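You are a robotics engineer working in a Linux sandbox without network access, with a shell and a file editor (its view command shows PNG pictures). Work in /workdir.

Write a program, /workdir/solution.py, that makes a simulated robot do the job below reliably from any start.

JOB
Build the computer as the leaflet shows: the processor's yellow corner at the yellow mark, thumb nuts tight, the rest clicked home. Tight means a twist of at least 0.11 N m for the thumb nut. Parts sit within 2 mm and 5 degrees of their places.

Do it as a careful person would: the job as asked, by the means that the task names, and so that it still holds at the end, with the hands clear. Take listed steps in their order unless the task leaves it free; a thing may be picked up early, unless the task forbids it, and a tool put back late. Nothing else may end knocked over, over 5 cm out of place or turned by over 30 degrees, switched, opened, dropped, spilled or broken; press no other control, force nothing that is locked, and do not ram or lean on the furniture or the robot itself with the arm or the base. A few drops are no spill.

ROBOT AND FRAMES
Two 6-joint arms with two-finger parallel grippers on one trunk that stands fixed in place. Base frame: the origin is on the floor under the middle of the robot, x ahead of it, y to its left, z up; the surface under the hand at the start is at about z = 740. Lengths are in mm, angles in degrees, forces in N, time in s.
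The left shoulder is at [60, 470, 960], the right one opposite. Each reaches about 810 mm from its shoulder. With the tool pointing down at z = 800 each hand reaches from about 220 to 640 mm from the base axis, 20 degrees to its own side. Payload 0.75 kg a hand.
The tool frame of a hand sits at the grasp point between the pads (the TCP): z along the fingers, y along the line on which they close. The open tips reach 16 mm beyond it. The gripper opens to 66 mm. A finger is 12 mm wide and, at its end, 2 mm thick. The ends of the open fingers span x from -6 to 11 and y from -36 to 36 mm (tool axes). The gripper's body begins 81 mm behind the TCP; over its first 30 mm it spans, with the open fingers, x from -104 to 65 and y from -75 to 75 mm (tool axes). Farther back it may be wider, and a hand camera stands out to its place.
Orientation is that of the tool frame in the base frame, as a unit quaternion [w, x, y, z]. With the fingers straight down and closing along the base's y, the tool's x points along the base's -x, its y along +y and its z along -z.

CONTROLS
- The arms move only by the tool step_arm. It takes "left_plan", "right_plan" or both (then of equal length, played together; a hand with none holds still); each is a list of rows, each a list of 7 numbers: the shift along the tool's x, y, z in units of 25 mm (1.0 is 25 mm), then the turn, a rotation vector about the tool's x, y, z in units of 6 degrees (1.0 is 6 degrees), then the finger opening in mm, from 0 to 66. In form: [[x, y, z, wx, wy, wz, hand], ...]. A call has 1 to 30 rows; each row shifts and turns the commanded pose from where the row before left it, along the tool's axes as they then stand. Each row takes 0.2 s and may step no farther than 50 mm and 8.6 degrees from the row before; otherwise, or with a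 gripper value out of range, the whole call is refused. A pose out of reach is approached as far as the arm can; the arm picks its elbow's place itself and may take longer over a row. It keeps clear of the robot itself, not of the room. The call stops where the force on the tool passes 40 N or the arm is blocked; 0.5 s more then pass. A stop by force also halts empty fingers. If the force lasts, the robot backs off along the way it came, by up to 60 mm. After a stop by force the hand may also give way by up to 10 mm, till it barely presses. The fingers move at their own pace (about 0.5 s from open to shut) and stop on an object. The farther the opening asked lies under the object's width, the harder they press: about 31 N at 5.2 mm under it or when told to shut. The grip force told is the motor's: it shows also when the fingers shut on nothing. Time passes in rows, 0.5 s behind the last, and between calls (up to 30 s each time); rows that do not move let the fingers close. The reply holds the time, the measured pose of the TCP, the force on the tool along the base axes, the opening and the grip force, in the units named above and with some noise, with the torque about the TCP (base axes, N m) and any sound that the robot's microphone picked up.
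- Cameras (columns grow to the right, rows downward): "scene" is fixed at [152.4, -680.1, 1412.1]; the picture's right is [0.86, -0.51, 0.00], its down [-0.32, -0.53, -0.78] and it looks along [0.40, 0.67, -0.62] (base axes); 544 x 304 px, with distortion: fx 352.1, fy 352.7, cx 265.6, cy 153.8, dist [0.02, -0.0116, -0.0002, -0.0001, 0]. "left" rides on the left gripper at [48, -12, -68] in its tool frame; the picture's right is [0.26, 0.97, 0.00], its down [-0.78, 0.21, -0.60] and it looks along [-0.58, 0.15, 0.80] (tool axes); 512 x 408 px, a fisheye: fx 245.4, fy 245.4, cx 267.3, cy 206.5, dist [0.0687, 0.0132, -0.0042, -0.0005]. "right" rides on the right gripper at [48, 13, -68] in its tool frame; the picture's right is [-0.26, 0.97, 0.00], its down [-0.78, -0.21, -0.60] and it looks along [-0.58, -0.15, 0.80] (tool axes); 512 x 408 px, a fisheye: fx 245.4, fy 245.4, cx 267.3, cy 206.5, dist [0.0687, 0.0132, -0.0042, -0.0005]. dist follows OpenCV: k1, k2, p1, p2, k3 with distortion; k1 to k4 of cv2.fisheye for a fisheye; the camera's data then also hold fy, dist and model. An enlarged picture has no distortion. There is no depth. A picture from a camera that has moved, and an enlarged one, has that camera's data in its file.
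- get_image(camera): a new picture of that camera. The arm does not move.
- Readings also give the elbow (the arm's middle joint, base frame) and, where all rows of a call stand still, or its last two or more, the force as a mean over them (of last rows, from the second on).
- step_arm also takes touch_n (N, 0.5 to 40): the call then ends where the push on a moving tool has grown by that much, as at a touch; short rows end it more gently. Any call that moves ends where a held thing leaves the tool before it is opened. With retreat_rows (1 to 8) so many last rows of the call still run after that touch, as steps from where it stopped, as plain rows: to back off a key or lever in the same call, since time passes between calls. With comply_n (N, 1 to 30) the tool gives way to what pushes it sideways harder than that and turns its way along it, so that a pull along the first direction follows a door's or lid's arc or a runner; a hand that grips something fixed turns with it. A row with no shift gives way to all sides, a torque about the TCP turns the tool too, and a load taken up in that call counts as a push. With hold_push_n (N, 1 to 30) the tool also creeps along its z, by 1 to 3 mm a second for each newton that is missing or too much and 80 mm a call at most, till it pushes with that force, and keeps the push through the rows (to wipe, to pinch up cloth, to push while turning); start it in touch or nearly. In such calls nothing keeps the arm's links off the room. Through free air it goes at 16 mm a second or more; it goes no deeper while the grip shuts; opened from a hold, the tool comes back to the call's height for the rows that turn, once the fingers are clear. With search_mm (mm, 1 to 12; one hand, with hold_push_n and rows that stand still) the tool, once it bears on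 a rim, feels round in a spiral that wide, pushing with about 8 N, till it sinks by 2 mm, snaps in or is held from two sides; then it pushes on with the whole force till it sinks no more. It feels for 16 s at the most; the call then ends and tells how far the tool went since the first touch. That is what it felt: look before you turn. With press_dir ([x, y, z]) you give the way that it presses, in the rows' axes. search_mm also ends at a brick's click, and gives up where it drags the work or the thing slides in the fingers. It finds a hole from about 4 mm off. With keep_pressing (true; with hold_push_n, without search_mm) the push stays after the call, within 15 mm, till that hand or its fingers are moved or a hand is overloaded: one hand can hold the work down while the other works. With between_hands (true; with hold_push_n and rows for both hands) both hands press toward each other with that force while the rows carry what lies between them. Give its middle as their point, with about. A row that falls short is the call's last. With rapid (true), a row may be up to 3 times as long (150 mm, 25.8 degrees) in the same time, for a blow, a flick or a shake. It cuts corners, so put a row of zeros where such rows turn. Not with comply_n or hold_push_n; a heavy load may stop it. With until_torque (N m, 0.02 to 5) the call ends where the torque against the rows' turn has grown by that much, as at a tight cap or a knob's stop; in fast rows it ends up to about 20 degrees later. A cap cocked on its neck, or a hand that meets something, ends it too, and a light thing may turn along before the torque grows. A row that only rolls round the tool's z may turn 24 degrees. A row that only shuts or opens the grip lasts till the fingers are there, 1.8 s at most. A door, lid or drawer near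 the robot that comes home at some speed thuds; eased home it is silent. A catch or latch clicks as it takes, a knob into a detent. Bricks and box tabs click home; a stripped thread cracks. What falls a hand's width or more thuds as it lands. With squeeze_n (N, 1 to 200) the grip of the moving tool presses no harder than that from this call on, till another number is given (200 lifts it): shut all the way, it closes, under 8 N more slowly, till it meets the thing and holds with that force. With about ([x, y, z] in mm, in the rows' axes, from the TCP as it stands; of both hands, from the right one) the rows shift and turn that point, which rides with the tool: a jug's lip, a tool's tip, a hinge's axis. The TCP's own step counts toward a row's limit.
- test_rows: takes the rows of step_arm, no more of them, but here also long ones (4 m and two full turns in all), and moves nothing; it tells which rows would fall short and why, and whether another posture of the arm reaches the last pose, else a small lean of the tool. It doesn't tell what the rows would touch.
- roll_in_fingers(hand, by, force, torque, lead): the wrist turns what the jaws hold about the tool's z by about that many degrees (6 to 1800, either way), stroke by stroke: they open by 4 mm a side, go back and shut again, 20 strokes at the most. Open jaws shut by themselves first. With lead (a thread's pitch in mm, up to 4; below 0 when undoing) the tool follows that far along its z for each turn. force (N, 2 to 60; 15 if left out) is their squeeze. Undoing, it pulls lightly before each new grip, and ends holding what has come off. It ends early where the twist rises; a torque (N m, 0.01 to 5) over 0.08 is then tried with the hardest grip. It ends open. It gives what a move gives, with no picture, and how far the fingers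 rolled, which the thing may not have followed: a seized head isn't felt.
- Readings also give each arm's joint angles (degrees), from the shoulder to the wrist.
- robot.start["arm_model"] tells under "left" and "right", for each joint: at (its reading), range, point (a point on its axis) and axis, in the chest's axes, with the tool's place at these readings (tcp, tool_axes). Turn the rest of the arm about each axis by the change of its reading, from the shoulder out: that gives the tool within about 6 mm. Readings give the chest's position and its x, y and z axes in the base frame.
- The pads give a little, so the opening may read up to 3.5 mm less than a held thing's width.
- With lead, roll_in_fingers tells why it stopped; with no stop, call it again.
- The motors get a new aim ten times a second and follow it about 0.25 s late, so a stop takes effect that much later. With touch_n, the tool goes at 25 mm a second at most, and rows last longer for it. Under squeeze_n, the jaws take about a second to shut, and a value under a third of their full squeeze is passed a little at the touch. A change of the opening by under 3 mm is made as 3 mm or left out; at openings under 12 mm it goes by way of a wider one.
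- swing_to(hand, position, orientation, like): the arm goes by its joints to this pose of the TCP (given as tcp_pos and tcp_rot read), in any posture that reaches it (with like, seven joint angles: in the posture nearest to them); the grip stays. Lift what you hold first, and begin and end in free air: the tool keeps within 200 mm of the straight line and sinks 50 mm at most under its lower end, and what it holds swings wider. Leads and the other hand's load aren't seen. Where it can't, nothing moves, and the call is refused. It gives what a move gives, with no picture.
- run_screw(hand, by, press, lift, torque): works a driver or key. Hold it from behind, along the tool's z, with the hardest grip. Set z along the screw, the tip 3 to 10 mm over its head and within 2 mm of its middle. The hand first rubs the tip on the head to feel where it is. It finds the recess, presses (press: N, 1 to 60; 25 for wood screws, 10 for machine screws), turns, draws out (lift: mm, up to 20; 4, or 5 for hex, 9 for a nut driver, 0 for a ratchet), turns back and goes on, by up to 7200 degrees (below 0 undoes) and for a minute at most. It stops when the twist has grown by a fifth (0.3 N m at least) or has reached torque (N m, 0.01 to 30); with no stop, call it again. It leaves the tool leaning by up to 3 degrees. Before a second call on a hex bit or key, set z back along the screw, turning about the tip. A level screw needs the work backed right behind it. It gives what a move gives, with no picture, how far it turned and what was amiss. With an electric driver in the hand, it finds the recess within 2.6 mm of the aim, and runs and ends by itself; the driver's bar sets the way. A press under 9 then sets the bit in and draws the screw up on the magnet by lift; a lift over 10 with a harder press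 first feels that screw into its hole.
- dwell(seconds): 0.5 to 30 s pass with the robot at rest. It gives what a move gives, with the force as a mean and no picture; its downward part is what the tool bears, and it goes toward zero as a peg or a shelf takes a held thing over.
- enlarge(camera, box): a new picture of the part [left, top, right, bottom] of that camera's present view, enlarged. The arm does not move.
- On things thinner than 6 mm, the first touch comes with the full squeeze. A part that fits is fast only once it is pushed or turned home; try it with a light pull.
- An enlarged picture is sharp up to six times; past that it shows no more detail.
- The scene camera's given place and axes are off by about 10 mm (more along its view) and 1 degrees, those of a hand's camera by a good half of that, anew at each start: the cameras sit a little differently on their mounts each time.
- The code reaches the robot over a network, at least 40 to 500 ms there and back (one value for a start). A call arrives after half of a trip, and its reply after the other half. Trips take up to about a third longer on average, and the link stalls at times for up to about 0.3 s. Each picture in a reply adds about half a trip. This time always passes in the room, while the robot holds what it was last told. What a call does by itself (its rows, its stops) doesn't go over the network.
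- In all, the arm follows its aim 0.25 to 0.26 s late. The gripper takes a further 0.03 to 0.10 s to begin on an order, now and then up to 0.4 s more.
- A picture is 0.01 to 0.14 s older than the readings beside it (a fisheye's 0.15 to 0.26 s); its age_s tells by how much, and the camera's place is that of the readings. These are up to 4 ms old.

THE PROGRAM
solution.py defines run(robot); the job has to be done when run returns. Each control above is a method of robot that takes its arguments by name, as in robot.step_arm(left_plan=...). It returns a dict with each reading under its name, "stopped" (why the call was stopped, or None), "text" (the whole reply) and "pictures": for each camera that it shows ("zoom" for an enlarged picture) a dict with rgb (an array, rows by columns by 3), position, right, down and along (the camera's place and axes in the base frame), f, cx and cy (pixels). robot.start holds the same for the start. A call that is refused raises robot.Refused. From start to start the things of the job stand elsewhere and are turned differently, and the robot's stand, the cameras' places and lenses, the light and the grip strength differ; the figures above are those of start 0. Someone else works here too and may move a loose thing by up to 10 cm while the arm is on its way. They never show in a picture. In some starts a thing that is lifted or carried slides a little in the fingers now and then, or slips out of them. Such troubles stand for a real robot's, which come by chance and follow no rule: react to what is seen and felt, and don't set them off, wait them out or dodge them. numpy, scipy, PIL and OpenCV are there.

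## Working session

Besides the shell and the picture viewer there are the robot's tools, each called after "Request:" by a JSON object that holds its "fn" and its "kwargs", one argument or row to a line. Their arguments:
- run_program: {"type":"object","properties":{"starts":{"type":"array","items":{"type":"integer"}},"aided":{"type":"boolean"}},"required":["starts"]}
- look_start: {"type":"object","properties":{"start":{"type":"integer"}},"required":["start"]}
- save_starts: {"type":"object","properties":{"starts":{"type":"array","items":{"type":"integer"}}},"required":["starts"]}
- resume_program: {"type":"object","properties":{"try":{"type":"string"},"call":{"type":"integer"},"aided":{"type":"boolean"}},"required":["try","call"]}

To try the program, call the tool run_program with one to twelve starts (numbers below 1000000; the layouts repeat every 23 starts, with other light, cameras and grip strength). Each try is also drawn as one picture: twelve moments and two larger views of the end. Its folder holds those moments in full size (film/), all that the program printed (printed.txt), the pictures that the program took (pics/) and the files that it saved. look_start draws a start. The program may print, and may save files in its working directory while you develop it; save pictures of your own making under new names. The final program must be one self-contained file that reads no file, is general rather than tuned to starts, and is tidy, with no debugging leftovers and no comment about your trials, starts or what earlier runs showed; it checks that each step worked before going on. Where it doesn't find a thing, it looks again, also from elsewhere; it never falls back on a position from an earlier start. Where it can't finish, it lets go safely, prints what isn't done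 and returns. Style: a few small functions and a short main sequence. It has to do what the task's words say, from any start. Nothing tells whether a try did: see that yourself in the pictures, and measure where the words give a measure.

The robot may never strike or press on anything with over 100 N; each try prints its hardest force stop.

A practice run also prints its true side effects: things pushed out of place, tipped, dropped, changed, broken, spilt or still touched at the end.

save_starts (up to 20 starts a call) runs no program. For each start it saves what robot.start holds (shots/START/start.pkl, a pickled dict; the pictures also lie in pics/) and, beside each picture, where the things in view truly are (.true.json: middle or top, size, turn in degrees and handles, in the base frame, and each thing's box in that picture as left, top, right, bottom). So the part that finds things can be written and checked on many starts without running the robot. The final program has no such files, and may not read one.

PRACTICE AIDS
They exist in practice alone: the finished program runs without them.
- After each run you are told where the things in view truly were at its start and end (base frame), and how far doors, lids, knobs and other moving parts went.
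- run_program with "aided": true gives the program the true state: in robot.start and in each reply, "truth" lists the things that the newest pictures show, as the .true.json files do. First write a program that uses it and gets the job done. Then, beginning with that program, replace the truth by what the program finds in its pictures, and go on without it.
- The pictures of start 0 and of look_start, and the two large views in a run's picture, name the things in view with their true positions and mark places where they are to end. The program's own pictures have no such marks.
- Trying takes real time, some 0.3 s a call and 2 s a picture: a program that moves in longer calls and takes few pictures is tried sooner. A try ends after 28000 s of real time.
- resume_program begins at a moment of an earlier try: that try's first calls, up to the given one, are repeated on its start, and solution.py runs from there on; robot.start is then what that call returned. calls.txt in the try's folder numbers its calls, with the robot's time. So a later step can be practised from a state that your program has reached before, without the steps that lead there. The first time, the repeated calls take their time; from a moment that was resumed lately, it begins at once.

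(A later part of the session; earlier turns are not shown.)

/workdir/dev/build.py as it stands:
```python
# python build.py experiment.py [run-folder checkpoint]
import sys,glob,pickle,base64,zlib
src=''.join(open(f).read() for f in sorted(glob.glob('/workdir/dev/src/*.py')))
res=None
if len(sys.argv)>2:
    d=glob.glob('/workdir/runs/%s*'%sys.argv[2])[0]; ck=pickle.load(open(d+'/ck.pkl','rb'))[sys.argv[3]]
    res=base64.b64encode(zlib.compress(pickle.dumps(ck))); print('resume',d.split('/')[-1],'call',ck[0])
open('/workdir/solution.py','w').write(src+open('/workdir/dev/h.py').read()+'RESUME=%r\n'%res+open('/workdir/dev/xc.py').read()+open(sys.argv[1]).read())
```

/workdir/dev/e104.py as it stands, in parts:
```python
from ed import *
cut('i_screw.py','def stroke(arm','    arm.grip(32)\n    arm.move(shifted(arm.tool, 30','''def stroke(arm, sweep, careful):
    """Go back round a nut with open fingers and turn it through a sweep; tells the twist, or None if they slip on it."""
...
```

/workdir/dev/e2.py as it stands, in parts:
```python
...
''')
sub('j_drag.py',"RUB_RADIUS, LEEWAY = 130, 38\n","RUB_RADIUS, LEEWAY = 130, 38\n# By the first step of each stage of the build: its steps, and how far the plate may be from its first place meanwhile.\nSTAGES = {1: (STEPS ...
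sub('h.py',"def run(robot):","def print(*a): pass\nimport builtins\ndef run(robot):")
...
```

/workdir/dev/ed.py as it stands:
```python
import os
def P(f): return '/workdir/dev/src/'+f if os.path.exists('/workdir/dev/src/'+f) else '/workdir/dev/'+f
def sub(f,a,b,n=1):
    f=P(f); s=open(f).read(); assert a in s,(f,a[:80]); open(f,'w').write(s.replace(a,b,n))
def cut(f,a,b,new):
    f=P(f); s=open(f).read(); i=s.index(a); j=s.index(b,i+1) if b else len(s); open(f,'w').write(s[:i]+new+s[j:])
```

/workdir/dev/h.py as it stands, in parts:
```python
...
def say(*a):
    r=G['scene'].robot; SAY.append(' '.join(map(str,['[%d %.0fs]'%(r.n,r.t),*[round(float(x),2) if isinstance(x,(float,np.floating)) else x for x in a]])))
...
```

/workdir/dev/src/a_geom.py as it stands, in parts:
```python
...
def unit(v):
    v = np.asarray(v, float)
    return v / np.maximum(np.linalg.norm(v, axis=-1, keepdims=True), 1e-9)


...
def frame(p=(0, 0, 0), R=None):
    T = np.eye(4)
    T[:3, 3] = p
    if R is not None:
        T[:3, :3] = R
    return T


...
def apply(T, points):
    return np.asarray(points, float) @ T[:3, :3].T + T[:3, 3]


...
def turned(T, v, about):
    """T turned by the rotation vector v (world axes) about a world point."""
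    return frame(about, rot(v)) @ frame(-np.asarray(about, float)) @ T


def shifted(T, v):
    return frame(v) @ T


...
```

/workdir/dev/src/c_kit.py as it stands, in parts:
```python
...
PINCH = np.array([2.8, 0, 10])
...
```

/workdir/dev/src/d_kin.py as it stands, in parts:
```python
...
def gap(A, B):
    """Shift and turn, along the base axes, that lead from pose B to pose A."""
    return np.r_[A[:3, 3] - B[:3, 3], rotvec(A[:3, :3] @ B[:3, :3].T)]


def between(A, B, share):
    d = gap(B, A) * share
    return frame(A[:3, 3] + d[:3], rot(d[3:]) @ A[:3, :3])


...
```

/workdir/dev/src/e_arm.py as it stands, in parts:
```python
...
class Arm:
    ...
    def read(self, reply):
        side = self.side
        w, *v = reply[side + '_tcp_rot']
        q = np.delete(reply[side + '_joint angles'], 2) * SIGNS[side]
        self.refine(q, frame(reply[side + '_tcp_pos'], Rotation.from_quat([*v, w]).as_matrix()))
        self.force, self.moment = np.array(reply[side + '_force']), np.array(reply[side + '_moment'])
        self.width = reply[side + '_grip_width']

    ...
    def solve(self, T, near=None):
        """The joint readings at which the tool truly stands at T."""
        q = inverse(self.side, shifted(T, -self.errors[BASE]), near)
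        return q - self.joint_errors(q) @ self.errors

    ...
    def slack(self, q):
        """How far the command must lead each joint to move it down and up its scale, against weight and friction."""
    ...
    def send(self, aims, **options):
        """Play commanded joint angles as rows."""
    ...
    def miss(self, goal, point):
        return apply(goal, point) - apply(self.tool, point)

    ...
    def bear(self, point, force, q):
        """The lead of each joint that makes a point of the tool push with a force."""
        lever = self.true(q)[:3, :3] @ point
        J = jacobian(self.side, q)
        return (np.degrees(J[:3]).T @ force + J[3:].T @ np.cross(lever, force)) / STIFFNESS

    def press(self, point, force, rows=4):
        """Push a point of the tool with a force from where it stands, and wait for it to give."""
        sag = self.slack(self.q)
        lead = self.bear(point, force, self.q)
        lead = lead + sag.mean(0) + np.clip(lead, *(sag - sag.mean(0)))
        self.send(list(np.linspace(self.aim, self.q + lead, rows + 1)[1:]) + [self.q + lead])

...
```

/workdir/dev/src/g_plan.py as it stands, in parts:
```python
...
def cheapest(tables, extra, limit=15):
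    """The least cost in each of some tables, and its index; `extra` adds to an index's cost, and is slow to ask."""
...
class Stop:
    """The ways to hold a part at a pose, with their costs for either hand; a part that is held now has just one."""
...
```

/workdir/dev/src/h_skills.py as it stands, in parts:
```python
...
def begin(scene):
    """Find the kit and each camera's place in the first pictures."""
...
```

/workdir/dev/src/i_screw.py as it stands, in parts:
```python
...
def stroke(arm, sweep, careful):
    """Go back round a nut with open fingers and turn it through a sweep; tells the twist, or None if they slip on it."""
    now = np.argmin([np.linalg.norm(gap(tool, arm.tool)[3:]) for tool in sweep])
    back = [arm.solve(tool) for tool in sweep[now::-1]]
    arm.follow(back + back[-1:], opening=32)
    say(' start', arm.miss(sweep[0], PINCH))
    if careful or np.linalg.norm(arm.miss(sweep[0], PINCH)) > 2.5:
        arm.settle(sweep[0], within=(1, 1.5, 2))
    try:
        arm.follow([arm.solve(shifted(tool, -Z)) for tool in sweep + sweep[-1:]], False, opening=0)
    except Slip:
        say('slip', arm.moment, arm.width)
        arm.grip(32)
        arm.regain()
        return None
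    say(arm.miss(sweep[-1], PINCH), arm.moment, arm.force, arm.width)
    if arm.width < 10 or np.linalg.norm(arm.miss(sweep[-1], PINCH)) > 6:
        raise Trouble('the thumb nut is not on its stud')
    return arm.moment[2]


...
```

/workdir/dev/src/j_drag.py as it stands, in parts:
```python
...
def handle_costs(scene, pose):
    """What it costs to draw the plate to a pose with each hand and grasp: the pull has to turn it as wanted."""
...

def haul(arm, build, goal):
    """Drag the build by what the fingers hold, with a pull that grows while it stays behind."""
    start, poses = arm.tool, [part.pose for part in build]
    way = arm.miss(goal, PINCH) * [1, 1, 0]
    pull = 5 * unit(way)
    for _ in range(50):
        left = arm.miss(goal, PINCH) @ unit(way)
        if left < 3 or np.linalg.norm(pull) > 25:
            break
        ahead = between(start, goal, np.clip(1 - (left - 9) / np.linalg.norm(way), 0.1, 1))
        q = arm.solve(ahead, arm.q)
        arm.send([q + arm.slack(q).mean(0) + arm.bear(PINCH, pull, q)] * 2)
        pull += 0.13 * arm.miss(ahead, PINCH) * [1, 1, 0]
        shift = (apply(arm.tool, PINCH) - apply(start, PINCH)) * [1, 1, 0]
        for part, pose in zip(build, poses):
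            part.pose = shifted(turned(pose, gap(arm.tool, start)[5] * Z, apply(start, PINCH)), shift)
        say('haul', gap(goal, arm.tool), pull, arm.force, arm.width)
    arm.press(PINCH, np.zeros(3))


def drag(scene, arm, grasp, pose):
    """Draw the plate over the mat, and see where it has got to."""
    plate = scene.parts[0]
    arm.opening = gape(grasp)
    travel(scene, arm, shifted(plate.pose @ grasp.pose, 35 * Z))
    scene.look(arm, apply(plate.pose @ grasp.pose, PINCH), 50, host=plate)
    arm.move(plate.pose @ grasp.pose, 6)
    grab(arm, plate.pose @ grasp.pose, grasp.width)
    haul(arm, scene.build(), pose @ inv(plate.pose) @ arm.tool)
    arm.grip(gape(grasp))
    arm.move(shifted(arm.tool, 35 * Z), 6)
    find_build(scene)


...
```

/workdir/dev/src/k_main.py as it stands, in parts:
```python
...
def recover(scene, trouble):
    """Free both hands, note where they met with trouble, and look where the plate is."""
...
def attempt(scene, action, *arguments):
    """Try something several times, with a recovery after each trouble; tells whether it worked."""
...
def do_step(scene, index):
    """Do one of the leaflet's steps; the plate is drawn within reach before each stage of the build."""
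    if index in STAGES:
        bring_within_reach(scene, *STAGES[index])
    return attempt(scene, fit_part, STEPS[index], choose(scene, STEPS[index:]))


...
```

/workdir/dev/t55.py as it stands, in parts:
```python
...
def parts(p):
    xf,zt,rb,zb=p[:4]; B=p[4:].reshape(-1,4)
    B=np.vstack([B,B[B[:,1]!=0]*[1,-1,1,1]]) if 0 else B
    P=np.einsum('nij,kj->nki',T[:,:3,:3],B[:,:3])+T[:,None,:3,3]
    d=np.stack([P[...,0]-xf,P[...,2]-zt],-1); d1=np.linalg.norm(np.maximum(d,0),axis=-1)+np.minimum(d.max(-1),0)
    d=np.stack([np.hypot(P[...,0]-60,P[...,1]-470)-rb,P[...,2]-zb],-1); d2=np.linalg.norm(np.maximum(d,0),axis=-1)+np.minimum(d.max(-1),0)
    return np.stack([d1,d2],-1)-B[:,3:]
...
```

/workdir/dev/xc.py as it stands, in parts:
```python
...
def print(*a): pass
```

```bash
cd /workdir/dev; python - <<'EOF'
import glob,re,numpy as np
np.set_printoptions(precision=1,suppress=True,linewidth=200)
for d in sorted(glob.glob('/workdir/runs/045*')):
    v=[]; head=None
    def out():
        if head and v:
            a=np.array(v); n=np.linalg.norm(a[:,3:6],axis=1)
            if n.max()>6: print(d[-3:],head,len(v),'start',np.median(a[:,:3],0),'end',np.median(a[:,3:6],0),'worst',a[n.argmax(),3:6],'force',np.median(a[:,9:12],0),'w',a[:,12].min())
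    for l in open(d+'/say.txt'):
        if 'strokes' in l: out(); v=[]; head=l.strip().replace('strokes ','')
        m=re.match(r'\[\d+ \d+s\] \[([^\]]*)\] \[([^\]]*)\] \[([^\]]*)\] \[([^\]]*)\] ([\d.]+)$',l.strip())
        if m: v.append(np.array(' '.join(m.groups()).split(),float))
    out()
EOF
```

```text
207 [238 379s] right 182 0.0 4.7 13 start [-2.5 -0.3 -1. ] end [ 0.6  0.6 -0.4] worst [-5.6 -1.3 -3. ] force [0.4 0.1 0.1] w 16.4
207 [713 1410s] left 98 45.0 4.7 27 start [ 1.2 -1.3  3.4] end [ 0.1 -0.8  3.4] worst [ 0.8 -3.3  5.6] force [-4.4  2.4  1. ] w 16.0
211 [1074 2095s] left 154 25.0 4.7 17 start [-0.6  0.  -0.6] end [ 3.4  5.9 -1.3] worst [ 3.   8.7 -2.9] force [-6.3  1.6  0.8] w 16.2
213 [799 1658s] left 154 35.0 4.7 21 start [-0.9  0.8 -1. ] end [ 0.5 -0.1  0. ] worst [ 0.7  6.  -2.9] force [-6.2  2.   1. ] w 16.0
216 [1262 1896s] right 161 25.0 4.7 21 start [2.6 1.7 4. ] end [1.1 3.  3.2] worst [4.  5.2 3.8] force [-1.4 -3.7  0.5] w 16.2
216 [1974 3774s] left 133 45.0 4.7 23 start [-0.1 -0.   0.5] end [ 2.6  1.4 -0.5] worst [ 3.5  5.8 -1. ] force [-8.   3.1  2.2] w 16.2
218 [376 779s] left 133 25.0 4.7 24 start [-1.2  0.8 -0.2] end [-0.9  0.1  1. ] worst [-0.1 -2.1  7. ] force [-5.6  2.2  0.5] w 16.2
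219 [784 1755s] left 154 25.0 4.7 17 start [ 2.  -1.2  4.3] end [ 0.8 -1.3  5. ] worst [ 0.8 -3.6  8.2] force [-4.   1.7  0. ] w 16.2
222 [698 1515s] left 98 45.0 4.7 30 start [ 0.7 -0.2  0.6] end [ 1.1 -0.3  1.3] worst [ 1.5 -1.7  6.5] force [-5.3  3.   1.4] w 16.1
223 [220 412s] right 182 0.0 4.7 16 start [ 0.  -0.4 -0.2] end [-0.7  0.1  0.6] worst [9.4 0.1 3.1] force [2.4 1.3 1.6] w 14.1
223 [372 814s] left 112 35.0 4.7 23 start [ 0.2 -0.1  0.3] end [1.6 0.8 1.4] worst [3.8 5.3 1.6] force [-8.1  4.1  1.9] w 16.2
223 [661 1438s] right 91 45.0 4.7 32 start [1.1 1.2 2.5] end [-0.8  2.5  0.8] worst [2.9 4.9 7.9] force [-3.6 -3.8  1.2] w 16.0
226 [411 800s] left 105 45.0 4.7 28 start [ 0.7 -0.6  1. ] end [2.8 0.6 2.4] worst [13.4 15.4  2.9] force [-8.   2.5  1.4] w 11.5
226 [747 1476s] left 56 45.0 4.7 53 start [ 0.6 -0.2  0.8] end [-0.4 -1.1  1.5] worst [ 0.6 -3.2  7.7] force [-4.4  3.   1.1] w 16.2
226 [1020 2120s] left 140 35.0 4.7 18 start [ 0.8 -0.8  1.7] end [ 1.5 -0.8  2.5] worst [ 1.6 -1.9  7.7] force [-5.8  3.   0. ] w 16.2
228 [461 952s] left 126 35.0 4.7 4 start [ 1.6 -1.2  3.8] end [-6.4  0.8 -7.6] worst [ -5.6   6.3 -19.1] force [-1.1 -1.5  0.2] w 0.0
228 [865 1868s] right 98 45.0 4.7 30 start [ 0.2  0.1 -0.2] end [-1.5  2.4  0.4] worst [-5.2  4.8 -0. ] force [-3.9 -5.3  1.1] w 16.0
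228 [1076 2470s] left 133 35.0 4.7 21 start [-0.1  0.5 -0.1] end [-5.8 -3.4 -0.5] worst [-6.5 -5.3 -1.2] force [-4.2  2.8  0. ] w 16.3
```

```bash
cd /workdir/dev; cat > e105.py <<'EOF'
from ed import *
sub('i_screw.py','PINCH)) > 6:','PINCH)) > 12:')
cut('j_drag.py','def haul(','def drag(','''def haul(arm, build, goal):
    """Drag the build by what the fingers hold; while it stays behind, the pull grows and takes up more of its weight."""
    start, poses = arm.tool, [part.pose for part in build]
    way = arm.miss(goal, PINCH) * [1, 1, 0]
    pull = 5 * unit(way)
    for _ in range(50):
        left, effort = arm.miss(goal, PINCH) @ unit(way), np.linalg.norm(pull)
        if left < 3 or effort > 22:
            break
        ahead = between(start, goal, np.clip(1 - (left - 9) / np.linalg.norm(way), 0.1, 1))
        q, force = arm.solve(ahead, arm.q), min(effort, 12.5) * unit(pull) + LIFT(effort) * Z
        arm.send([q + arm.slack(q).mean(0) + arm.bear(PINCH, force, q)] * 2)
        pull += 0.13 * arm.miss(ahead, PINCH) * [1, 1, 0]
        shift = (apply(arm.tool, PINCH) - apply(start, PINCH)) * [1, 1, 0]
        for part, pose in zip(build, poses):
            part.pose = shifted(turned(pose, gap(arm.tool, start)[5] * Z, apply(start, PINCH)), shift)
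        say('haul', gap(goal, arm.tool), force, arm.force, arm.width)
    arm.press(PINCH, np.zeros(3))


''')
EOF
python e105.py; cat > x11.py <<'EOF'
LIFT=lambda e:0
def experiment(scene):
    global LIFT
    begin(scene); attempt(scene,look_round); do_step(scene,0)
    plate=scene.parts[0]
    for lift in (0,5,9):
        LIFT=lambda e:lift
        for target in ((-12,40),(-12,0)):
            pose=frame((*target,0)); start=Stop(scene,plate,plate.kind.usual)
            costs,how=cheapest([handle_costs(scene,pose)],start.room,9)
            say('DRAG lift',lift,target,costs,how)
            try: drag(scene,scene.arms[how[0][0]],start.grips.grasps[how[0][1]],pose)
            except Trouble as t: recover(scene,t)
T0=time.time()
LAST=16; WALL=3000
EOF
python build.py x11.py; cat xc.py
```

```text
import os,re
def start_number(): return int(re.findall(r'\d+',os.getcwd())[-1])
def print(*a): pass
```

Request:
{"fn": "run_program", "kwargs": {
  "starts": [226,219,211,225]
}}

```text
start 226: the program ran to its end; ended at 508 s after 304 calls; force stops 0; side effects: none; picture: runs/047_start226/film.png
truly, at the start (base frame, mm): green motherboard middle [600.0, 270.0, 775.0], turned -90.0 degrees; processor middle [435.0, 190.0, 760.0], turned -90.0 degrees; copper cooler middle [435.0, 310.0, 766.0], turned -90.0 degrees; thumb nut middle [430.0, 115.0, 769.0], turned -90.0 degrees; thumb nut middle [430.0, 63.0, 769.0], turned -90.0 degrees; thumb nut middle [430.0, 11.0, 769.0], turned -90.0 degrees; thumb nut middle [343.0, -31.0, 748.0], turned -145.0 degrees; cooler fan middle [430.0, -110.0, 755.0], turned -90.0 degrees; purple heat sink middle [395.0, -388.0, 755.0], turned -115.0 degrees; memory stick middle [640.0, -215.0, 768.0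], turned -90.0 degrees; memory stick middle [640.0, -260.0, 768.0], turned -90.0 degrees; graphics card middle [530.0, -337.0, 787.0], turned -90.0 degrees; sound card middle [465.0, -341.0, 780.0], turned -90.0 degrees; teal drive middle [660.0, -320.0, 798.0], turned -90.0 degrees; teal drive middle [660.0, -380.0, 798.0], turned -90.0 degrees; green power button middle [424.0, -239.0, 761.0], turned 159.0 degrees
truly, at the end (base frame, mm): green motherboard middle [583.0, 22.0, 781.0], turned -89.0 degrees; processor middle [435.0, 190.0, 760.0], turned -90.0 degrees; copper cooler middle [435.0, 310.0, 766.0], turned -90.0 degrees; thumb nut middle [430.0, 115.0, 769.0], turned -90.0 degrees; thumb nut middle [430.0, 63.0, 769.0], turned -90.0 degrees; thumb nut middle [430.0, 11.0, 769.0], turned -90.0 degrees; thumb nut middle [343.0, -31.0, 748.0], turned -145.0 degrees; cooler fan middle [430.0, -110.0, 755.0], turned -90.0 degrees; purple heat sink middle [395.0, -388.0, 755.0], turned -115.0 degrees; memory stick middle [640.0, -215.0, 768.0], turned -90.0 degrees; memory stick middle [640.0, -260.0, 768.0], turned -90.0 degrees; graphics card middle [530.0, -338.0, 787.0], turned -90.0 degrees; sound card middle [465.0, -341.0, 780.0], turned -90.0 degrees; teal drive middle [660.0, -320.0, 798.0], turned -90.0 degrees; teal drive middle [660.0, -380.0, 798.0], turned -90.0 degrees; green power button middle [424.0, -239.0, 761.0], turned 159.0 degrees

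start 219: the program ran to its end; ended at 472 s after 306 calls; force stops 0; side effects: none; picture: runs/047_start219/film.png
truly, at the start (base frame, mm): green motherboard middle [550.0, 270.0, 775.0], turned -90.0 degrees; processor middle [385.0, 190.0, 760.0], turned -90.0 degrees; copper cooler middle [385.0, 310.0, 766.0], turned -90.0 degrees; thumb nut middle [299.0, 166.0, 748.0], turned 158.0 degrees; thumb nut middle [380.0, 63.0, 769.0], turned -90.0 degrees; thumb nut middle [380.0, 11.0, 769.0], turned -90.0 degrees; thumb nut middle [302.0, -85.0, 751.0], turned 161.0 degrees; cooler fan middle [380.0, -110.0, 755.0], turned -90.0 degrees; purple heat sink middle [365.0, -205.0, 755.0], turned -90.0 degrees; memory stick middle [590.0, -215.0, 768.0], turned -90.0 degrees; memory stick middle [590.0, -260.0, 768.0], turned -90.0 degrees; graphics card middle [480.0, -338.0, 787.0], turned -90.0 degrees; sound card middle [415.0, -341.0, 780.0], turned -90.0 degrees; teal drive middle [610.0, -320.0, 798.0], turned -90.0 degrees; teal drive middle [610.0, -380.0, 798.0], turned -90.0 degrees; green power button middle [360.0, -310.0, 761.0], turned -90.0 degrees
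truly, at the end (base frame, mm): green motherboard middle [533.0, 20.0, 781.0], turned -90.0 degrees; processor middle [385.0, 190.0, 760.0], turned -90.0 degrees; copper cooler middle [385.0, 310.0, 766.0], turned -90.0 degrees; thumb nut middle [299.0, 166.0, 748.0], turned 158.0 degrees; thumb nut middle [380.0, 63.0, 769.0], turned -90.0 degrees; thumb nut middle [380.0, 11.0, 769.0], turned -90.0 degrees; thumb nut middle [302.0, -83.0, 751.0], turned 102.0 degrees; cooler fan middle [380.0, -110.0, 755.0], turned -90.0 degrees; purple heat sink middle [365.0, -205.0, 755.0], turned -90.0 degrees; memory stick middle [590.0, -215.0, 768.0], turned -90.0 degrees; memory stick middle [590.0, -260.0, 768.0], turned -90.0 degrees; graphics card middle [480.0, -338.0, 787.0], turned -90.0 degrees; sound card middle [415.0, -341.0, 780.0], turned -90.0 degrees; teal drive middle [610.0, -320.0, 798.0], turned -90.0 degrees; teal drive middle [610.0, -380.0, 798.0], turned -90.0 degrees; green power button middle [360.0, -310.0, 761.0], turned -90.0 degrees

start 211: the program ran to its end; ended at 491 s after 314 calls; force stops 0; side effects: none; picture: runs/047_start211/film.png
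truly, at the start (base frame, mm): green motherboard middle [550.0, 270.0, 775.0], turned -90.0 degrees; processor middle [385.0, 190.0, 760.0], turned -90.0 degrees; copper cooler middle [352.0, 339.0, 766.0], turned -176.0 degrees; thumb nut middle [380.0, 115.0, 769.0], turned -90.0 degrees; thumb nut middle [386.0, 42.0, 756.0], turned 179.0 degrees; thumb nut middle [380.0, 11.0, 769.0], turned -90.0 degrees; thumb nut middle [380.0, -41.0, 769.0], turned -90.0 degrees; cooler fan middle [380.0, -110.0, 755.0], turned -90.0 degrees; purple heat sink middle [307.0, 76.0, 752.0], turned 81.0 degrees; memory stick middle [590.0, -215.0, 768.0], turned -90.0 degrees; memory stick middle [590.0, -260.0, 768.0], turned -90.0 degrees; graphics card middle [480.0, -337.0, 787.0], turned -90.0 degrees; sound card middle [415.0, -341.0, 780.0], turned -90.0 degrees; teal drive middle [610.0, -320.0, 798.0], turned -90.0 degrees; teal drive middle [610.0, -380.0, 798.0], turned -90.0 degrees; green power button middle [360.0, -310.0, 761.0], turned -90.0 degrees
truly, at the end (base frame, mm): green motherboard middle [532.0, 22.0, 781.0], turned -89.0 degrees; processor middle [385.0, 190.0, 760.0], turned -90.0 degrees; copper cooler middle [352.0, 339.0, 766.0], turned -176.0 degrees; thumb nut middle [380.0, 115.0, 769.0], turned -90.0 degrees; thumb nut middle [386.0, 44.0, 756.0], turned 111.0 degrees; thumb nut middle [380.0, 11.0, 769.0], turned -90.0 degrees; thumb nut middle [380.0, -41.0, 769.0], turned -90.0 degrees; cooler fan middle [380.0, -110.0, 755.0], turned -90.0 degrees; purple heat sink middle [307.0, 76.0, 752.0], turned 82.0 degrees; memory stick middle [590.0, -215.0, 768.0], turned -90.0 degrees; memory stick middle [590.0, -260.0, 768.0], turned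 -90.0 degrees; graphics card middle [480.0, -338.0, 787.0], turned -90.0 degrees; sound card middle [415.0, -341.0, 780.0], turned -90.0 degrees; teal drive middle [610.0, -320.0, 798.0], turned -90.0 degrees; teal drive middle [610.0, -380.0, 798.0], turned -90.0 degrees; green power button middle [360.0, -310.0, 761.0], turned -90.0 degrees

start 225: the program ran to its end; ended at 1380 s after 756 calls; force stops 0; side effects: pc nut2 on the floor; picture: runs/047_start225/film.png
truly, at the start (base frame, mm): green motherboard middle [550.0, 320.0, 775.0], turned -90.0 degrees; processor middle [385.0, 240.0, 760.0], turned -90.0 degrees; copper cooler middle [385.0, 360.0, 766.0], turned -90.0 degrees; thumb nut middle [316.0, 205.0, 752.0], turned 123.0 degrees; thumb nut middle [350.0, 115.0, 756.0], turned 109.0 degrees; thumb nut middle [309.0, 64.0, 751.0], turned -127.0 degrees; thumb nut middle [310.0, 5.0, 752.0], turned 152.0 degrees; cooler fan middle [380.0, -60.0, 755.0], turned -90.0 degrees; purple heat sink middle [365.0, -155.0, 755.0], turned -90.0 degrees; memory stick middle [590.0, -165.0, 768.0], turned -90.0 degrees; memory stick middle [590.0, -210.0, 768.0], turned -90.0 degrees; graphics card middle [480.0, -287.0, 787.0], turned -90.0 degrees; sound card middle [415.0, -291.0, 780.0], turned -90.0 degrees; teal drive middle [610.0, -270.0, 798.0], turned -90.0 degrees; teal drive middle [610.0, -330.0, 798.0], turned -90.0 degrees; green power button middle [360.0, -260.0, 761.0], turned -90.0 degrees
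truly, at the end (base frame, mm): green motherboard middle [533.0, 70.0, 781.0], turned -89.0 degrees; processor middle [385.0, 240.0, 760.0], turned -90.0 degrees; copper cooler middle [385.0, 360.0, 766.0], turned -90.0 degrees; thumb nut middle [315.0, 204.0, 752.0], turned 104.0 degrees; thumb nut middle [350.0, 115.0, 756.0], turned 112.0 degrees; thumb nut middle [310.0, 5.0, 751.0], turned 152.0 degrees; cooler fan middle [380.0, -60.0, 755.0], turned -90.0 degrees; purple heat sink middle [365.0, -155.0, 755.0], turned -90.0 degrees; memory stick middle [590.0, -165.0, 768.0], turned -90.0 degrees; memory stick middle [590.0, -210.0, 768.0], turned -90.0 degrees; sound card middle [415.0, -291.0, 780.0], turned -90.0 degrees; teal drive middle [610.0, -270.0, 798.0], turned -90.0 degrees; teal drive middle [610.0, -330.0, 798.0], turned -90.0 degrees; green power button middle [360.0, -260.0, 761.0], turned -90.0 degrees; computer frame middle [535.0, 29.0, 764.0], turned -89.0 degrees; blue project board middle [500.0, 30.0, 752.0], turned -90.0 degrees
```

```bash
cd /workdir/dev; grep -v "haul\| try \|spot" /workdir/runs/047_start225/say.txt | cut -c1-190 | sed -n 1,110p
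```

```text
[0 0s] eye [(np.float64(0.969), array([-4.4, -0.6, -7.2])), (np.float64(0.969), array([-4.4, -0.6, -7.2])), (np.float64(0.968), array([-4.4, -0.6, -7.2]))]
[0 0s] eye [(np.float64(0.893), array([-8. , -6.8,  2.5])), (np.float64(0.893), array([-8. , -6.8,  2.5])), (np.float64(0.893), array([-8. , -6.9,  2.5]))]
[4 11s] [  -1.26    0.24   -0.12    3.23   -0.07   -0.19   -0.05   -0.06 -501.1   -30.18 -747.97] 25.44791801617845
[8 18s] [  -1.02    0.74   -0.96    3.34    0.42    0.02   -0.05   -0.06 -503.17  -31.02 -748.4 ] 46.41711439250097
[12 28s] [  -1.      0.8    -1.1     3.27    0.47    0.06   -0.06   -0.08 -503.65  -30.71 -748.59] 49.78335264683395
[16 37s] [  -0.97    0.88   -1.19    3.3     0.46    0.11    0.08   -0.03 -504.34  -30.71 -748.63] 45.25268605084276
[16 37s] eye [(np.float64(0.926), array([-4.4, -0.7, -7.1])), (np.float64(0.926), array([-4.4, -0.7, -7.2])), (np.float64(0.926), array([-4.4, -0.7, -7.1]))]
[20 46s] [  -1.12   -0.28    0.16    2.58   -1.84   -1.08   -0.04    0.17 -508.2   -27.92 -748.08] 19.48307555096173
[24 53s] [  -0.96   -0.36    0.27    2.66   -1.99   -0.96   -0.08    0.09 -507.28  -29.86 -748.15] 53.2793533781509
[29 64s] [  -0.85   -0.18   -0.      2.78   -1.89   -0.91   -0.04    0.12 -507.32  -31.63 -748.25] 43.226841562526474
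[33 72s] [  -0.92   -0.05   -0.16    2.78   -1.86   -1.     -0.      0.26 -508.15  -31.85 -748.21] 38.0455419490565
[33 72s] eye [(np.float64(0.952), array([-7.9, -6.6,  2.8])), (np.float64(0.951), array([-7.9, -6.6,  2.8])), (np.float64(0.952), array([-7.9, -6.6,  2.8]))]
[37 81s] [  -0.91    0.82   -1.11    3.28    0.47    0.18    0.11   -0.08 -504.23  -31.34 -748.67] 25.934353636638676
[41 88s] [  -0.9     0.83   -1.13    3.32    0.49    0.19    0.08   -0.04 -504.25  -31.43 -748.75] 45.88147168325079
[45 98s] [  -0.92    0.84   -1.16    3.28    0.52    0.17    0.11   -0.07 -504.29  -31.14 -748.87] 49.635138883412836
[49 105s] [  -0.91    0.87   -1.21    3.29    0.52    0.19    0.14   -0.05 -504.55  -31.09 -748.88] 45.319766589486235
[53 112s] [  -1.     -0.1    -0.11    2.83   -1.84   -1.09    0.09    0.28 -508.11  -31.33 -748.2 ] 18.901103625451285
[57 119s] [  -1.     -0.12   -0.07    2.8    -1.87   -1.11    0.1     0.27 -508.13  -31.16 -748.15] 53.24571870298706
[62 131s] [  -0.98   -0.03   -0.22    2.85   -1.81   -1.12    0.08    0.25 -508.34  -31.84 -748.25] 43.11330613545121
[66 138s] [  -1.      0.01   -0.28    2.85   -1.79   -1.15    0.02    0.36 -508.6   -31.95 -748.21] 37.88127203124671
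[66 138s] found 0.28 [-150.43   85.18    6.96] [-0.79 -0.61  0.08]
[66 138s] found 0.31 [-190.67   34.45    2.73] [-0.53 -0.84 -0.12]
[66 138s] found 0.28 [-184.11  176.32    2.49] [-0.64  0.73 -0.22]
[66 138s] found 0.21 [-189.27  -24.55    2.4 ] [-0.61 -0.77 -0.16]
[66 138s] INSTALL motherboard left 0.09 [ 13.92  88.1   23.62   0.   175.     0.  ] 5.0 11.42911597609561
[71 179s] build 0.73 [ 0.43  0.43  0.05 -0.01 -0.05  0.08] [0.4  0.33 0.   0.   0.   0.07]
[79 188s] pick look 0.81 [ 0.35  0.45 -0.65 -0.17 -0.08 -0.09]
[83 194s] pick look 0.82 [ 0.2  -0.17 -0.35  0.03 -0.    0.  ]
[84 198s] at grasp [ 0.1  -0.39  0.7  -0.02 -0.07  0.01]
[85 199s] gripped 23.8 [-0.02 -0.26 -0.05 -0.25 -0.02 -0.01] [0.1 0.2 4.1]
   #86 step_arm: heard: thud
[92 215s] locate left 13 False 1.3 0.42 15 0.6
[92 215s] locate left 13 False 3 0.5 18 7.69
[92 215s] locate left 13 False 1.3 0.73 35 0.09
[95 218s] slide 0.11 0.55 [-6.85  0.63 19.19 -3.27 49.5  -2.22]
[95 218s] sight True [np.False_, np.True_] [-0.4  -6.29 73.22 -4.92 47.53 -1.61] [  0.35   0.88  -0.87   3.33 -49.23   1.06]
[101 245s]  settled [-6.47 -6.42 -1.42 -0.09  0.18 -0.71]
[104 246s] locate left 13 False 1.3 0.94 38 0.07
[104 246s] locate left 13 False 3 0.94 38 0.23
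[104 246s] locate left 13 False 1.3 0.94 38 0.07
[107 249s] slide 0.64 0.64 [0. 0. 0. 0. 0. 0.]
[107 249s] sight True [np.False_, np.True_] [-4.91 -6.37 10.73  2.63  6.55  1.93] [  1.72   0.94   0.79  -0.36 -55.83  -0.26]
[112 262s]  settled [ 1.06  1.01 -0.11  0.06  0.01  0.16]
[115 264s] locate left 13 False 1.3 0.93 34 0.08
[115 264s] locate left 13 False 3 0.92 35 0.34
[115 264s] locate left 13 False 1.3 0.93 34 0.08
[118 266s] slide 0.62 0.62 [0. 0. 0. 0. 0. 0.]
[118 266s] sight True [np.False_, np.True_] [-0.92  1.24 14.57  0.32  1.13  0.22] [  3.27   0.76   1.5   -0.62 -56.94  -0.21]
[119 273s]  settled [ 0.08  0.9  -0.86  0.04 -0.11  0.07]
[121 274s] locate left 13 False 1.3 0.96 36 0.07
[121 274s] locate left 13 False 3 0.92 35 0.2
[124 276s] slide 0.59 0.59 [0. 0. 0. 0. 0. 0.]
[124 276s] sight True [False, np.True_] [-0.49  0.87 13.56  0.2  -0.05  0.09] [  3.69   0.99   1.92  -0.72 -56.98  -0.25]
[132 290s] peck 0 [1.23 0.9  8.9  0.7  0.07 0.16] [-1.7  1.3 -0.2]
[141 300s] peck 1 [-0.45 -0.7  17.76  0.21  0.17 -0.18] [ 2.7 -1.5 -6.2]
[149 310s] peck 2 [ 1.69 -1.    9.83 -0.31 -0.14  0.45] [ 0.1 -1.2 -0.6]
[155 317s] peck 3 [ 0.41 -1.18 16.07  0.53  0.61  0.37] [ 0.4  0.  -4.9]
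[159 322s] locate left 13 False 1.3 0.92 34 0.02
[159 322s] locate left 13 False 3 0.95 34 0.18
[162 324s] slide 0.61 0.61 [0. 0. 0. 0. 0. 0.]
[162 324s] sight True [False, np.True_] [-0.75  3.06 12.05  0.22  0.38  0.09] [  3.72   0.5    1.72  -0.68 -56.94  -0.29]
[164 331s]  settled [ 0.14 -0.25 -0.4  -0.01 -0.16 -0.14]
[166 332s] locate left 13 False 1.3 0.96 36 0.07
[166 332s] locate left 13 False 3 0.96 36 0.31
[169 334s] slide 0.65 0.65 [0. 0. 0. 0. 0. 0.]
[169 334s] sight True [False, np.True_] [-0.45 -0.48 15.62  0.01 -0.11 -0.12] [  4.24   0.64   1.38  -0.72 -57.    -0.27]
[174 344s] peck 4 [-0.13 -0.62 16.63  0.07  0.63 -0.17] [ 0.7  0.3 -4. ]
[185 357s] peck 5 [ 0.62 -0.79  9.39 -0.01 -0.34  0.34] [ 2.3  0.  -0.6]
[191 364s] peck 6 [ 0.1  -0.08 14.31  0.71  0.78  0.34] [ 0.   0.6 -4.5]
[201 376s] peck 7 [ 2.04 -0.02  9.36  0.01 -0.35  0.63] [-4.2  3.5  1.5]
[205 381s] locate left 13 False 1.3 0.96 37 0.02
[205 381s] locate left 13 False 3 0.94 36 0.25
[208 383s] slide 0.67 0.67 [0. 0. 0. 0. 0. 0.]
[208 383s] sight True [False, np.True_] [-0.82  1.07 16.05 -0.57  0.09 -0.24] [  4.3    0.39   1.15  -0.11 -56.84  -0.04]
[209 389s]  settled [-0.39  0.48  0.69  0.01 -0.14 -0.22]
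[211 390s] locate left 13 False 1.3 0.96 36 0.05
[211 390s] locate left 13 False 3 0.95 37 0.09
[214 392s] slide 0.63 0.63 [0. 0. 0. 0. 0. 0.]
[214 392s] sight True [False, np.True_] [ 0.02 -0.41 16.11  0.03 -0.16 -0.18] [  4.08   1.05   1.27  -0.16 -56.85  -0.06]
[230 413s] peck 8 [ 0.11  0.46  8.99  0.68  0.15 -0.25] [ 0.4 -2.1 -3.1]
[237 422s] peck 9 [-0.43  0.62 14.86 -0.11  0.31 -0.18] [ 1.3 -1.2 -5.8]
[244 431s] peck 10 [-0.68 -0.71 14.75  0.47  0.34  0.15] [ 1.5 -1.5 -5.3]
[262 451s] peck 11 [ 0.37 -0.15  8.5   0.88  0.37  0.55] [ 2.1 -1.5 -3.5]
[266 456s] locate left 13 False 1.3 0.93 36 0.02
[266 456s] locate left 13 False 3 0.96 36 0.17
[269 458s] slide 0.65 0.65 [0. 0. 0. 0. 0. 0.]
[269 458s] sight True [False, np.True_] [ 0.36  2.01 13.91  0.49 -1.36  0.45] [  4.86   0.11   0.93  -0.53 -55.45  -0.11]
[273 467s]  settled [ 0.57 -0.24  1.19  0.25 -0.01 -0.27]
[275 468s] locate left 13 False 1.3 0.97 37 0.09
[275 468s] locate left 13 False 3 0.96 36 0.3
[278 470s] slide 0.65 0.65 [0. 0. 0. 0. 0. 0.]
[278 470s] sight True [False, np.True_] [ 1.49 -0.7  17.34  0.07 -0.2  -0.24] [  4.52   0.61   0.91  -0.44 -55.27  -0.2 ]
[280 476s]  settled [-0.92 -0.17  1.08 -0.16 -0.01 -0.01]
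[282 478s] locate left 13 False 1.3 0.96 37 0.14
[282 478s] locate left 13 False 3 0.94 37 0.38
[285 480s] slide 0.59 0.59 [0. 0. 0. 0. 0. 0.]
[285 480s] sight True [False, np.True_] [-1.87 -0.35 15.39 -0.03  0.17 -0.04] [  5.24   0.94   1.65  -0.51 -55.41  -0.17]
[289 489s]  settled [ 0.36  0.5  -0.2   0.04  0.19  0.05]
[291 490s] locate left 13 False 1.3 0.92 36 0.13
[291 490s] locate left 13 False 3 0.92 36 0.3
[294 492s] slide 0.63 0.63 [0. 0. 0. 0. 0. 0.]
[294 492s] sight True [False, np.True_] [ 1.12  0.65 15.72  0.09  0.16  0.09] [  4.86   0.71   1.25  -0.56 -55.42  -0.18]
[309 512s] peck 12 [ 0.79  0.47  6.11  0.59  0.11 -0.5 ] [ 7.4 -4.6 -5.2]
[314 519s] peck 13 [-0.79  1.74  9.64 -0.2  -0.18  0.12] [-1.2  0.8 -3.4]
[321 528s] peck 14 [ 0.54  2.1  15.43 -0.   -0.05 -0.65] [ 0.2 -0.4 -4.8]
[330 538s] peck 15 [ 1.08 -3.55 11.3  -0.32 -0.1   0.28] [ 1.5 -1.9 -2.1]
[332 542s] TROUBLE the motherboard does not go into its place
[338 548s] locate left 13 False 1.3 0.72 28 0.13
[338 548s] locate left 13 False 3 0.68 27 0.4
[338 548s] locate left 13 False 1.3 0.72 28 0.13
```

```bash
cd /workdir/dev; for s in 226 219 211 225; do echo == $s; python - <<EOF
import re
cur=None
for l in list(open('/workdir/runs/047_start$s/say.txt'))+['DRAG']:
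    if 'DRAG' in l:
        if cur: print(cur[0],'n',len(cur)-1,'|',cur[-1] if len(cur)>1 else '', '| peak',max([float(x.split('] [')[1].split()[1]) for x in cur[1:] if x[0]=='['] or [0],key=abs))
        cur=[l.strip()[10:50]]
    elif cur and 'haul' in l: cur.append(l.split('haul ')[1].strip())
    elif cur and 'TROUBLE' in l: cur[0]+=' TROUBLE'
EOF
done
```

```text
== 226
 DRAG lift 0 (-12, 40) [0.61] [[  1 257] n 9 | [ 2.05 -0.09 -0.41 -0.29 -0.16  0.15] [-3.24  9.88  0.  ] [  1.2 -15.   -1.8] 15.7 | peak 9.88
 DRAG lift 0 (-12, 0) [0.87] [[  1 235]] TROUBLE n 8 | [  2.46 -27.79   0.23   0.02  -0.07   0.16] [  1.98 -12.08   0.  ] [-1.9 19.5  0.1] 15.7 | peak -12.08
 DRAG lift 5 (-12, 40) [0.41] [[  1 234] n 4 | [ 0.46 -0.46 -5.61 -0.33  0.17 -0.4 ] [0.19 6.88 5.  ] [ -3.4 -11.1  -6.9] 15.7 | peak 6.88
 DRAG lift 5 (-12, 0) [0.69] [[  1 234]] n 10 | [-0.26  0.04 -0.41  0.21  0.28  0.01] [  1.35 -11.21   5.  ] [-1.4 15.3  0.7] 15.7 | peak -11.21
 DRAG lift 9 (-12, 40) [0.6] [[  1 234]] n 4 | [ -1.59   2.21 -12.44   0.19   1.    -0.45] [-0.2  4.6  9. ] [-3.  -8.2 -7.7] 16.0 | peak 5.0
 DRAG lift 9 (-12, 0) [0.62] [[  1 234]] n 8 | [-2.03 -1.97 -0.93  0.22  0.25 -0.54] [-0.13 -9.16  9.  ] [ 0.8 12.5 -6. ] 15.7 | peak -9.16
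== 219
 DRAG lift 0 (-12, 40) [0.41] [[  1 259] n 9 | [ 2.35  1.4   0.25 -0.4  -0.29 -0.11] [-1.76 10.24  0.  ] [ -1.5 -15.9  -0.6] 15.6 | peak 10.89
 DRAG lift 0 (-12, 0) [0.68] [[  1 237]] n 12 | [-0.73 -1.54 -0.93  0.25  0.1   0.1 ] [  1.57 -12.4    0.  ] [-0.5 15.9 -0.1] 15.6 | peak -12.4
 DRAG lift 5 (-12, 40) [0.63] [[  1 237] n 6 | [ 1.87  1.09 -3.17  0.04  0.27 -0.63] [1.15 6.69 5.  ] [ -4.6 -10.9  -7.8] 15.6 | peak 7.12
 DRAG lift 5 (-12, 0) [0.39] [[  1 237]] n 10 | [-0.85 -0.61 -0.68  0.56  0.21 -0.32] [  1.05 -11.62   5.  ] [-0.7 15.  -1.6] 15.6 | peak -11.62
 DRAG lift 9 (-12, 40) [0.76] [[  1 237] n 5 | [-2.59  2.56 -7.95  0.26  0.76 -0.87] [-0.99  4.98  9.  ] [ -4.4 -11.4  -7. ] 15.6 | peak 5.0
 DRAG lift 9 (-12, 0) [0.43] [[  1 237]] n 9 | [-1.03 -1.69 -1.05  0.54  0.43 -0.37] [ 0.12 -9.92  9.  ] [ 2.5 13.8 -8.7] 15.6 | peak -9.92
== 211
 DRAG lift 0 (-12, 40) [0.41] [[  1 259] n 9 | [ 3.08 -0.96  0.18 -0.11 -0.31  0.02] [-1.27  9.8   0.  ] [  1.1 -12.    0.3] 15.7 | peak 9.8
 DRAG lift 0 (-12, 0) [0.48] [[  1 237]] n 14 | [ 0.49 -2.8  -0.18  0.15  0.29 -0.23] [  2.48 -12.25   0.  ] [-2.3 17.2  0.1] 15.6 | peak -12.25
 DRAG lift 5 (-12, 40) [0.8] [[  1 237]] n 6 | [ 0.63 -0.34 -4.21 -0.16  0.47 -0.93] [0.57 6.58 5.  ] [-3.2 -9.9 -7.6] 15.7 | peak 6.58
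 DRAG lift 5 (-12, 0) [0.43] [[  1 237]] n 10 | [-0.82 -1.93 -0.51  0.36  0.2  -0.32] [  1.1  -11.69   5.  ] [-1.3 15.  -3.1] 15.7 | peak -11.69
 DRAG lift 9 (-12, 40) [0.66] [[  1 237] n 4 | [-1.9   1.22 -9.25  0.14  0.91 -1.14] [-0.25  4.43  9.  ] [ -4.  -10.8  -7.8] 15.9 | peak 5.37
 DRAG lift 9 (-12, 0) [0.42] [[  1 237]] n 9 | [-1.52 -1.49 -1.18  0.28  0.29 -0.44] [ -0.05 -10.01   9.  ] [ 0.5 13.2 -3.7] 15.6 | peak -10.01
== 225
] DRAG lift 0 (-12, 40) [1.02] [[  1 276 n 9 | [ 0.11  1.1  -0.45 -0.2  -0.34  0.19] [-2.09  9.77  0.  ] [  1.5 -15.3  -1.7] 15.6 | peak 9.95
] DRAG lift 0 (-12, 0) [0.87] [[  1 235] n 11 | [-1.4  -0.04 -0.26  0.43  0.23  0.14] [  3.2  -12.08   0.  ] [-2.1 16.   0.4] 15.6 | peak -12.08
] DRAG lift 5 (-12, 40) [0.64] [[  1 235 n 5 | [ 0.6   2.08 -4.08 -0.03  0.32 -0.37] [-0.16  5.94  5.  ] [ -4.9 -11.3  -6.5] 15.6 | peak 6.22
] DRAG lift 5 (-12, 0) [0.55] [[  1 235] n 9 | [-0.82 -2.09 -0.23  0.48  0.48 -0.39] [  1.67 -10.81   5.  ] [-1.3 15.9 -3. ] 15.6 | peak -10.81
] DRAG lift 9 (-12, 40) [0.91] [[  1 235 n 4 | [  0.26  -3.82 -11.41  -0.21   1.15  -0.88] [-0.64  4.68  9.  ] [ -4.5 -10.1  -7. ] 16.0 | peak 5.18
] DRAG lift 9 (-12, 0) [0.54] [[  1 235] n 8 | [-2.49 -0.62 -0.79  0.46  0.69 -0.63] [ 0.72 -8.77  9.  ] [ 1.2 12.6 -5.4] 15.6 | peak -8.77
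```

```bash
cd /workdir/dev; grep -n -A16 "^BOARD" src/c_kit.py | cut -c1-200; python - <<'EOF'
import glob,re
for d in sorted(glob.glob('/workdir/runs/04[0-7]*')):
    try: L=open(d+'/say.txt').read().split('\n')
    except: continue
    for i,l in enumerate(L):
        if 'INSTALL motherboard' in l:
            s=[x for x in L[i:i+40] if 'sight' in x][:1]
            if s:
                a=re.findall(r'\[([^\]]*)\]',s[0]); v=[float(x) for x in a[-1].split()]
                if len(v)==6: print(d[-12:],l.split('motherboard')[1][:62],'|',v[4],v[3])
            break
EOF
```

```text
12:BOARD_HOLES = ((-90, -90), (90, 90), (-50, -90), (-30, 90))
13-
14-
15-def rounded(x, y, dx, dy, r, z0, z1, colour, **more):
16-    a = np.radians([0, 30, 60, 90])
17-    return prism([(x + sx * (dx / 2 - r + r * c), y + sy * (dy / 2 - r + r * s))
18-                  for sx, sy in QUARTERS for c, s in zip(np.cos(a), np.sin(a))], z0, z1, colour, **more)
19-
20-
21-def socket(x, y, dx, dy, wall, z0, z1, reach=(999, 999), colour=ASH, side=BLACK, weight=0.4):
22-    """Walls with a bevelled mouth round an opening; they may only reach some way from its corners."""
23-    walls, half = [], np.array([dx, dy]) / 2
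24-    for axis, sign in product((0, 1), (1, -1)):
25-        u, v, gap = half[axis], half[1 - axis] + wall * (half[axis] <= half[1 - axis]), half[1 - axis] - reach[1 - axis]
26-        profile = (u + wall, z0), (u + wall, z1), (u + 0.45 * wall, z1), (u, z1 - 0.75 * wall), (u, z0)
27-        walls += [Solid([(*np.add((x, y), (sign * a, b)[::1 - 2 * axis]), z) for a, z in profile for b in span], colour, side, weight)
28-                  for span in (((gap, v), (-gap, -v)) if gap > 0 else ((-v, v),))]
--
49:BOARD = Shape([
50-    block(0, 0, 200, 200, 0, 2, GREEN),
51-    block(42, 12, 38.1, 38.1, 2, 3.8, GOLD), *socket(42, 12, 38.4, 38.4, 2.9, 2, 7.1, (8.2, 8.2)),
52-    block(-16, 25, 20.1, 70, 2, 3.7, ASH, side=BLACK), *socket(-16, 25, 22.6, 72.6, 2.1, 2, 7.5, (2.3, 27.2)),
53-    prism([(10.6, 31.2), (10.6, 43.4), (22.7, 43.4)], 2, 2.1, YELLOW),
54-    block(-84, -50, 27.3, 29.3, 2, 6.2, ASH, side=BLACK),
55-    *[wall for x, y, length in ((-88, 46.4, 25.8), (-52, 16, 86.7))
56-      for wall in socket(x, y, 2, length, 2.95, 2, 8.6, colour=WHITE, side=DARK)],
57-    *[wall for y in (-65.9, -87.9) for wall in socket(30, y, 128.4, 2, 2.95, 2, 8.6)],
58-    box(-14.8, 74.9, 76.2, 99.8, 2, 29.1, STEEL, side=MOSS),
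59-    *[disc(42, y, 4.5, 2, 13.8, WHITE, side=MOSS, weight=0.5) for y in (-40, 64)],
60-    *[disc(42, y, 2, 13.8, 25, STEEL, weight=0) for y in (-40, 64)],
61-    *[disc(88, 12 * k - 22, 3.1, 2, 9.6, WHITE, side=MOSS) for k in range(7)],
62-    *[disc(x, y, r, 2, z, colour) for x, y in BOARD_HOLES for r, z, colour in ((5.7, 2.1, WHITE), (3, 2.2, BLACK))]])
63-PROCESSOR = Shape([block(0, 0, 38, 38, 0, 1.3, GREEN), block(0, 0, 33.8, 33.8, 1.3, 4, (150, 161, 154)),
64-                   prism([(-16.5, 16.5), (-16.5, 3.5), (-3.5, 16.5)], 4, 4.1, YELLOW)])
65-COOLER = Shape([block(0, 0, 36, 36, 0, 9.4, COPPER, weight=0), block(0, 0, 52.2, 78.4, 9.4, 31.8, COPPER, weight=0.6),
040_start121  left 0.29 [ 12.12  88.1   24.51   0.   165.     0.  ] 15.0 12 | -0.21 0.22
040_start144  left 0.29 [ 12.12  88.1   24.51   0.   165.     0.  ] 15.0 11 | -0.15 0.08
/040_start75  left 0.29 [ 12.12  88.1   24.51   0.   165.     0.  ] 15.0 11 | 0.76 0.24
/040_start98  left 0.29 [ 12.12  88.1   24.51   0.   165.     0.  ] 15.0 12 | -0.06 0.86
/041_start47  left 0.23 [ 11.21  88.1   24.76   0.   160.     0.  ] 20.0 12 | -0.36 -0.1
/041_start48  left 0.43 [  5.24  88.1   22.52 175.73  -0.    38.96] 25.0 7. | -17.22 -0.56
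/041_start50  left 0.19 [  6.71  88.1   23.06 178.46  -0.    23.49] 15.0 11 | -0.04 -0.33
/041_start51  left 0.37 [  5.24  88.1   22.52 175.73  -0.    38.96] 25.0 8. | -1.11 -0.05
/041_start63  left 1.24 [ -3.09  88.1   24.12   0.   135.     0.  ] 45.0 5. | -1.89 -2.73
042_start162  left 0.23 [ 11.21  88.1   24.76   0.   160.     0.  ] 20.0 12 | -0.34 0.01
042_start163  left 0.42 [  5.24  88.1   22.52 175.73  -0.    38.96] 25.0 7. | 0.05 0.0
042_start164  left 0.21 [ 12.12  88.1   24.51   0.   165.     0.  ] 15.0 10 | -0.34 0.59
042_start165  left 0.19 [  6.71  88.1   23.06 178.46  -0.    23.49] 15.0 11 | -0.07 -0.28
042_start166  left 0.39 [  5.24  88.1   22.52 175.73  -0.    38.96] 25.0 8. | -0.34 -0.35
042_start168  left 1.05 [  6.14  88.1   23.62   0.   130.     0.  ] 50.0 6. | -0.69 -0.55
042_start169  left 0.12 [ 13.02  88.1   24.13   0.   170.     0.  ] 10.0 13 | 0.31 -0.1
042_start171  left 0.19 [ 12.12  88.1   24.51   0.   165.     0.  ] 15.0 11 | 0.03 0.3
042_start175  left 0.22 [ 12.12  88.1   24.51   0.   165.     0.  ] 15.0 9. | -1.39 -0.95
042_start178  left 1.22 [ -3.09  88.1   24.12   0.   135.     0.  ] 45.0 5. | -0.17 -0.21
042_start181  left 0.18 [ 12.12  88.1   24.51   0.   165.     0.  ] 15.0 11 | -2.17 -1.3
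042_start183  left 0.02 [ 14.8  88.1  23.    0.  180.    0. ] 0.0 15.382813 | -18.98 -0.84
044_start165  left 0.19 [  6.71  88.1   23.06 178.46  -0.    23.49] 15.0 11 | 2.21 -4.43
044_start169  left 0.12 [ 13.02  88.1   24.13   0.   170.     0.  ] 10.0 13 | 0.1 -0.6
/044_start23  left 0.22 [ 12.12  88.1   24.51   0.   165.     0.  ] 15.0 9. | -0.79 -0.05
045_start207  left 0.22 [ 12.12  88.1   24.51   0.   165.     0.  ] 15.0 9. | 0.2 -0.3
045_start211  left 0.19 [  6.71  88.1   23.06 178.46  -0.    23.49] 15.0 11 | -17.23 -1.25
045_start213  left 0.18 [ 12.12  88.1   24.51   0.   165.     0.  ] 15.0 12 | 0.58 -4.75
045_start216  left 0.44 [  4.58  88.1   22.09 173.87  -0.    46.59] 30.0 9. | 2.08 -0.47
045_start218  left 0.19 [ 12.12  88.1   24.51   0.   165.     0.  ] 15.0 11 | -1.33 -1.94
045_start219  left 0.21 [ 12.12  88.1   24.51   0.   165.     0.  ] 15.0 10 | -0.06 -2.32
045_start220  left 0.23 [ 11.21  88.1   24.76   0.   160.     0.  ] 20.0 12 | -7.66 0.28
045_start222  left 0.19 [ 12.12  88.1   24.51   0.   165.     0.  ] 15.0 11 | -0.91 -4.31
045_start223  left 0.43 [  4.58  88.1   22.09 173.87  -0.    46.59] 30.0 9. | -0.31 0.1
045_start225  left 0.09 [ 13.92  88.1   23.62   0.   175.     0.  ] 5.0 11. | -0.04 -0.0
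045_start226  left 0.42 [  4.58  88.1   22.09 173.87  -0.    46.59] 30.0 10 | -0.93 -0.19
045_start228  left 0.32 [  5.95  88.1   22.85 177.27  -0.    31.26] 20.0 8. | -3.52 0.43
047_start211  left 0.19 [  6.71  88.1   23.06 178.46  -0.    23.49] 15.0 11 | 0.83 -3.13
047_start219  left 0.21 [ 12.12  88.1   24.51   0.   165.     0.  ] 15.0 10 | -0.23 -3.7
047_start225  left 0.09 [ 13.92  88.1   23.62   0.   175.     0.  ] 5.0 11. | -49.23 3.33
047_start226  left 0.42 [  4.58  88.1   22.09 173.87  -0.    46.59] 30.0 10 | -0.88 0.9
```

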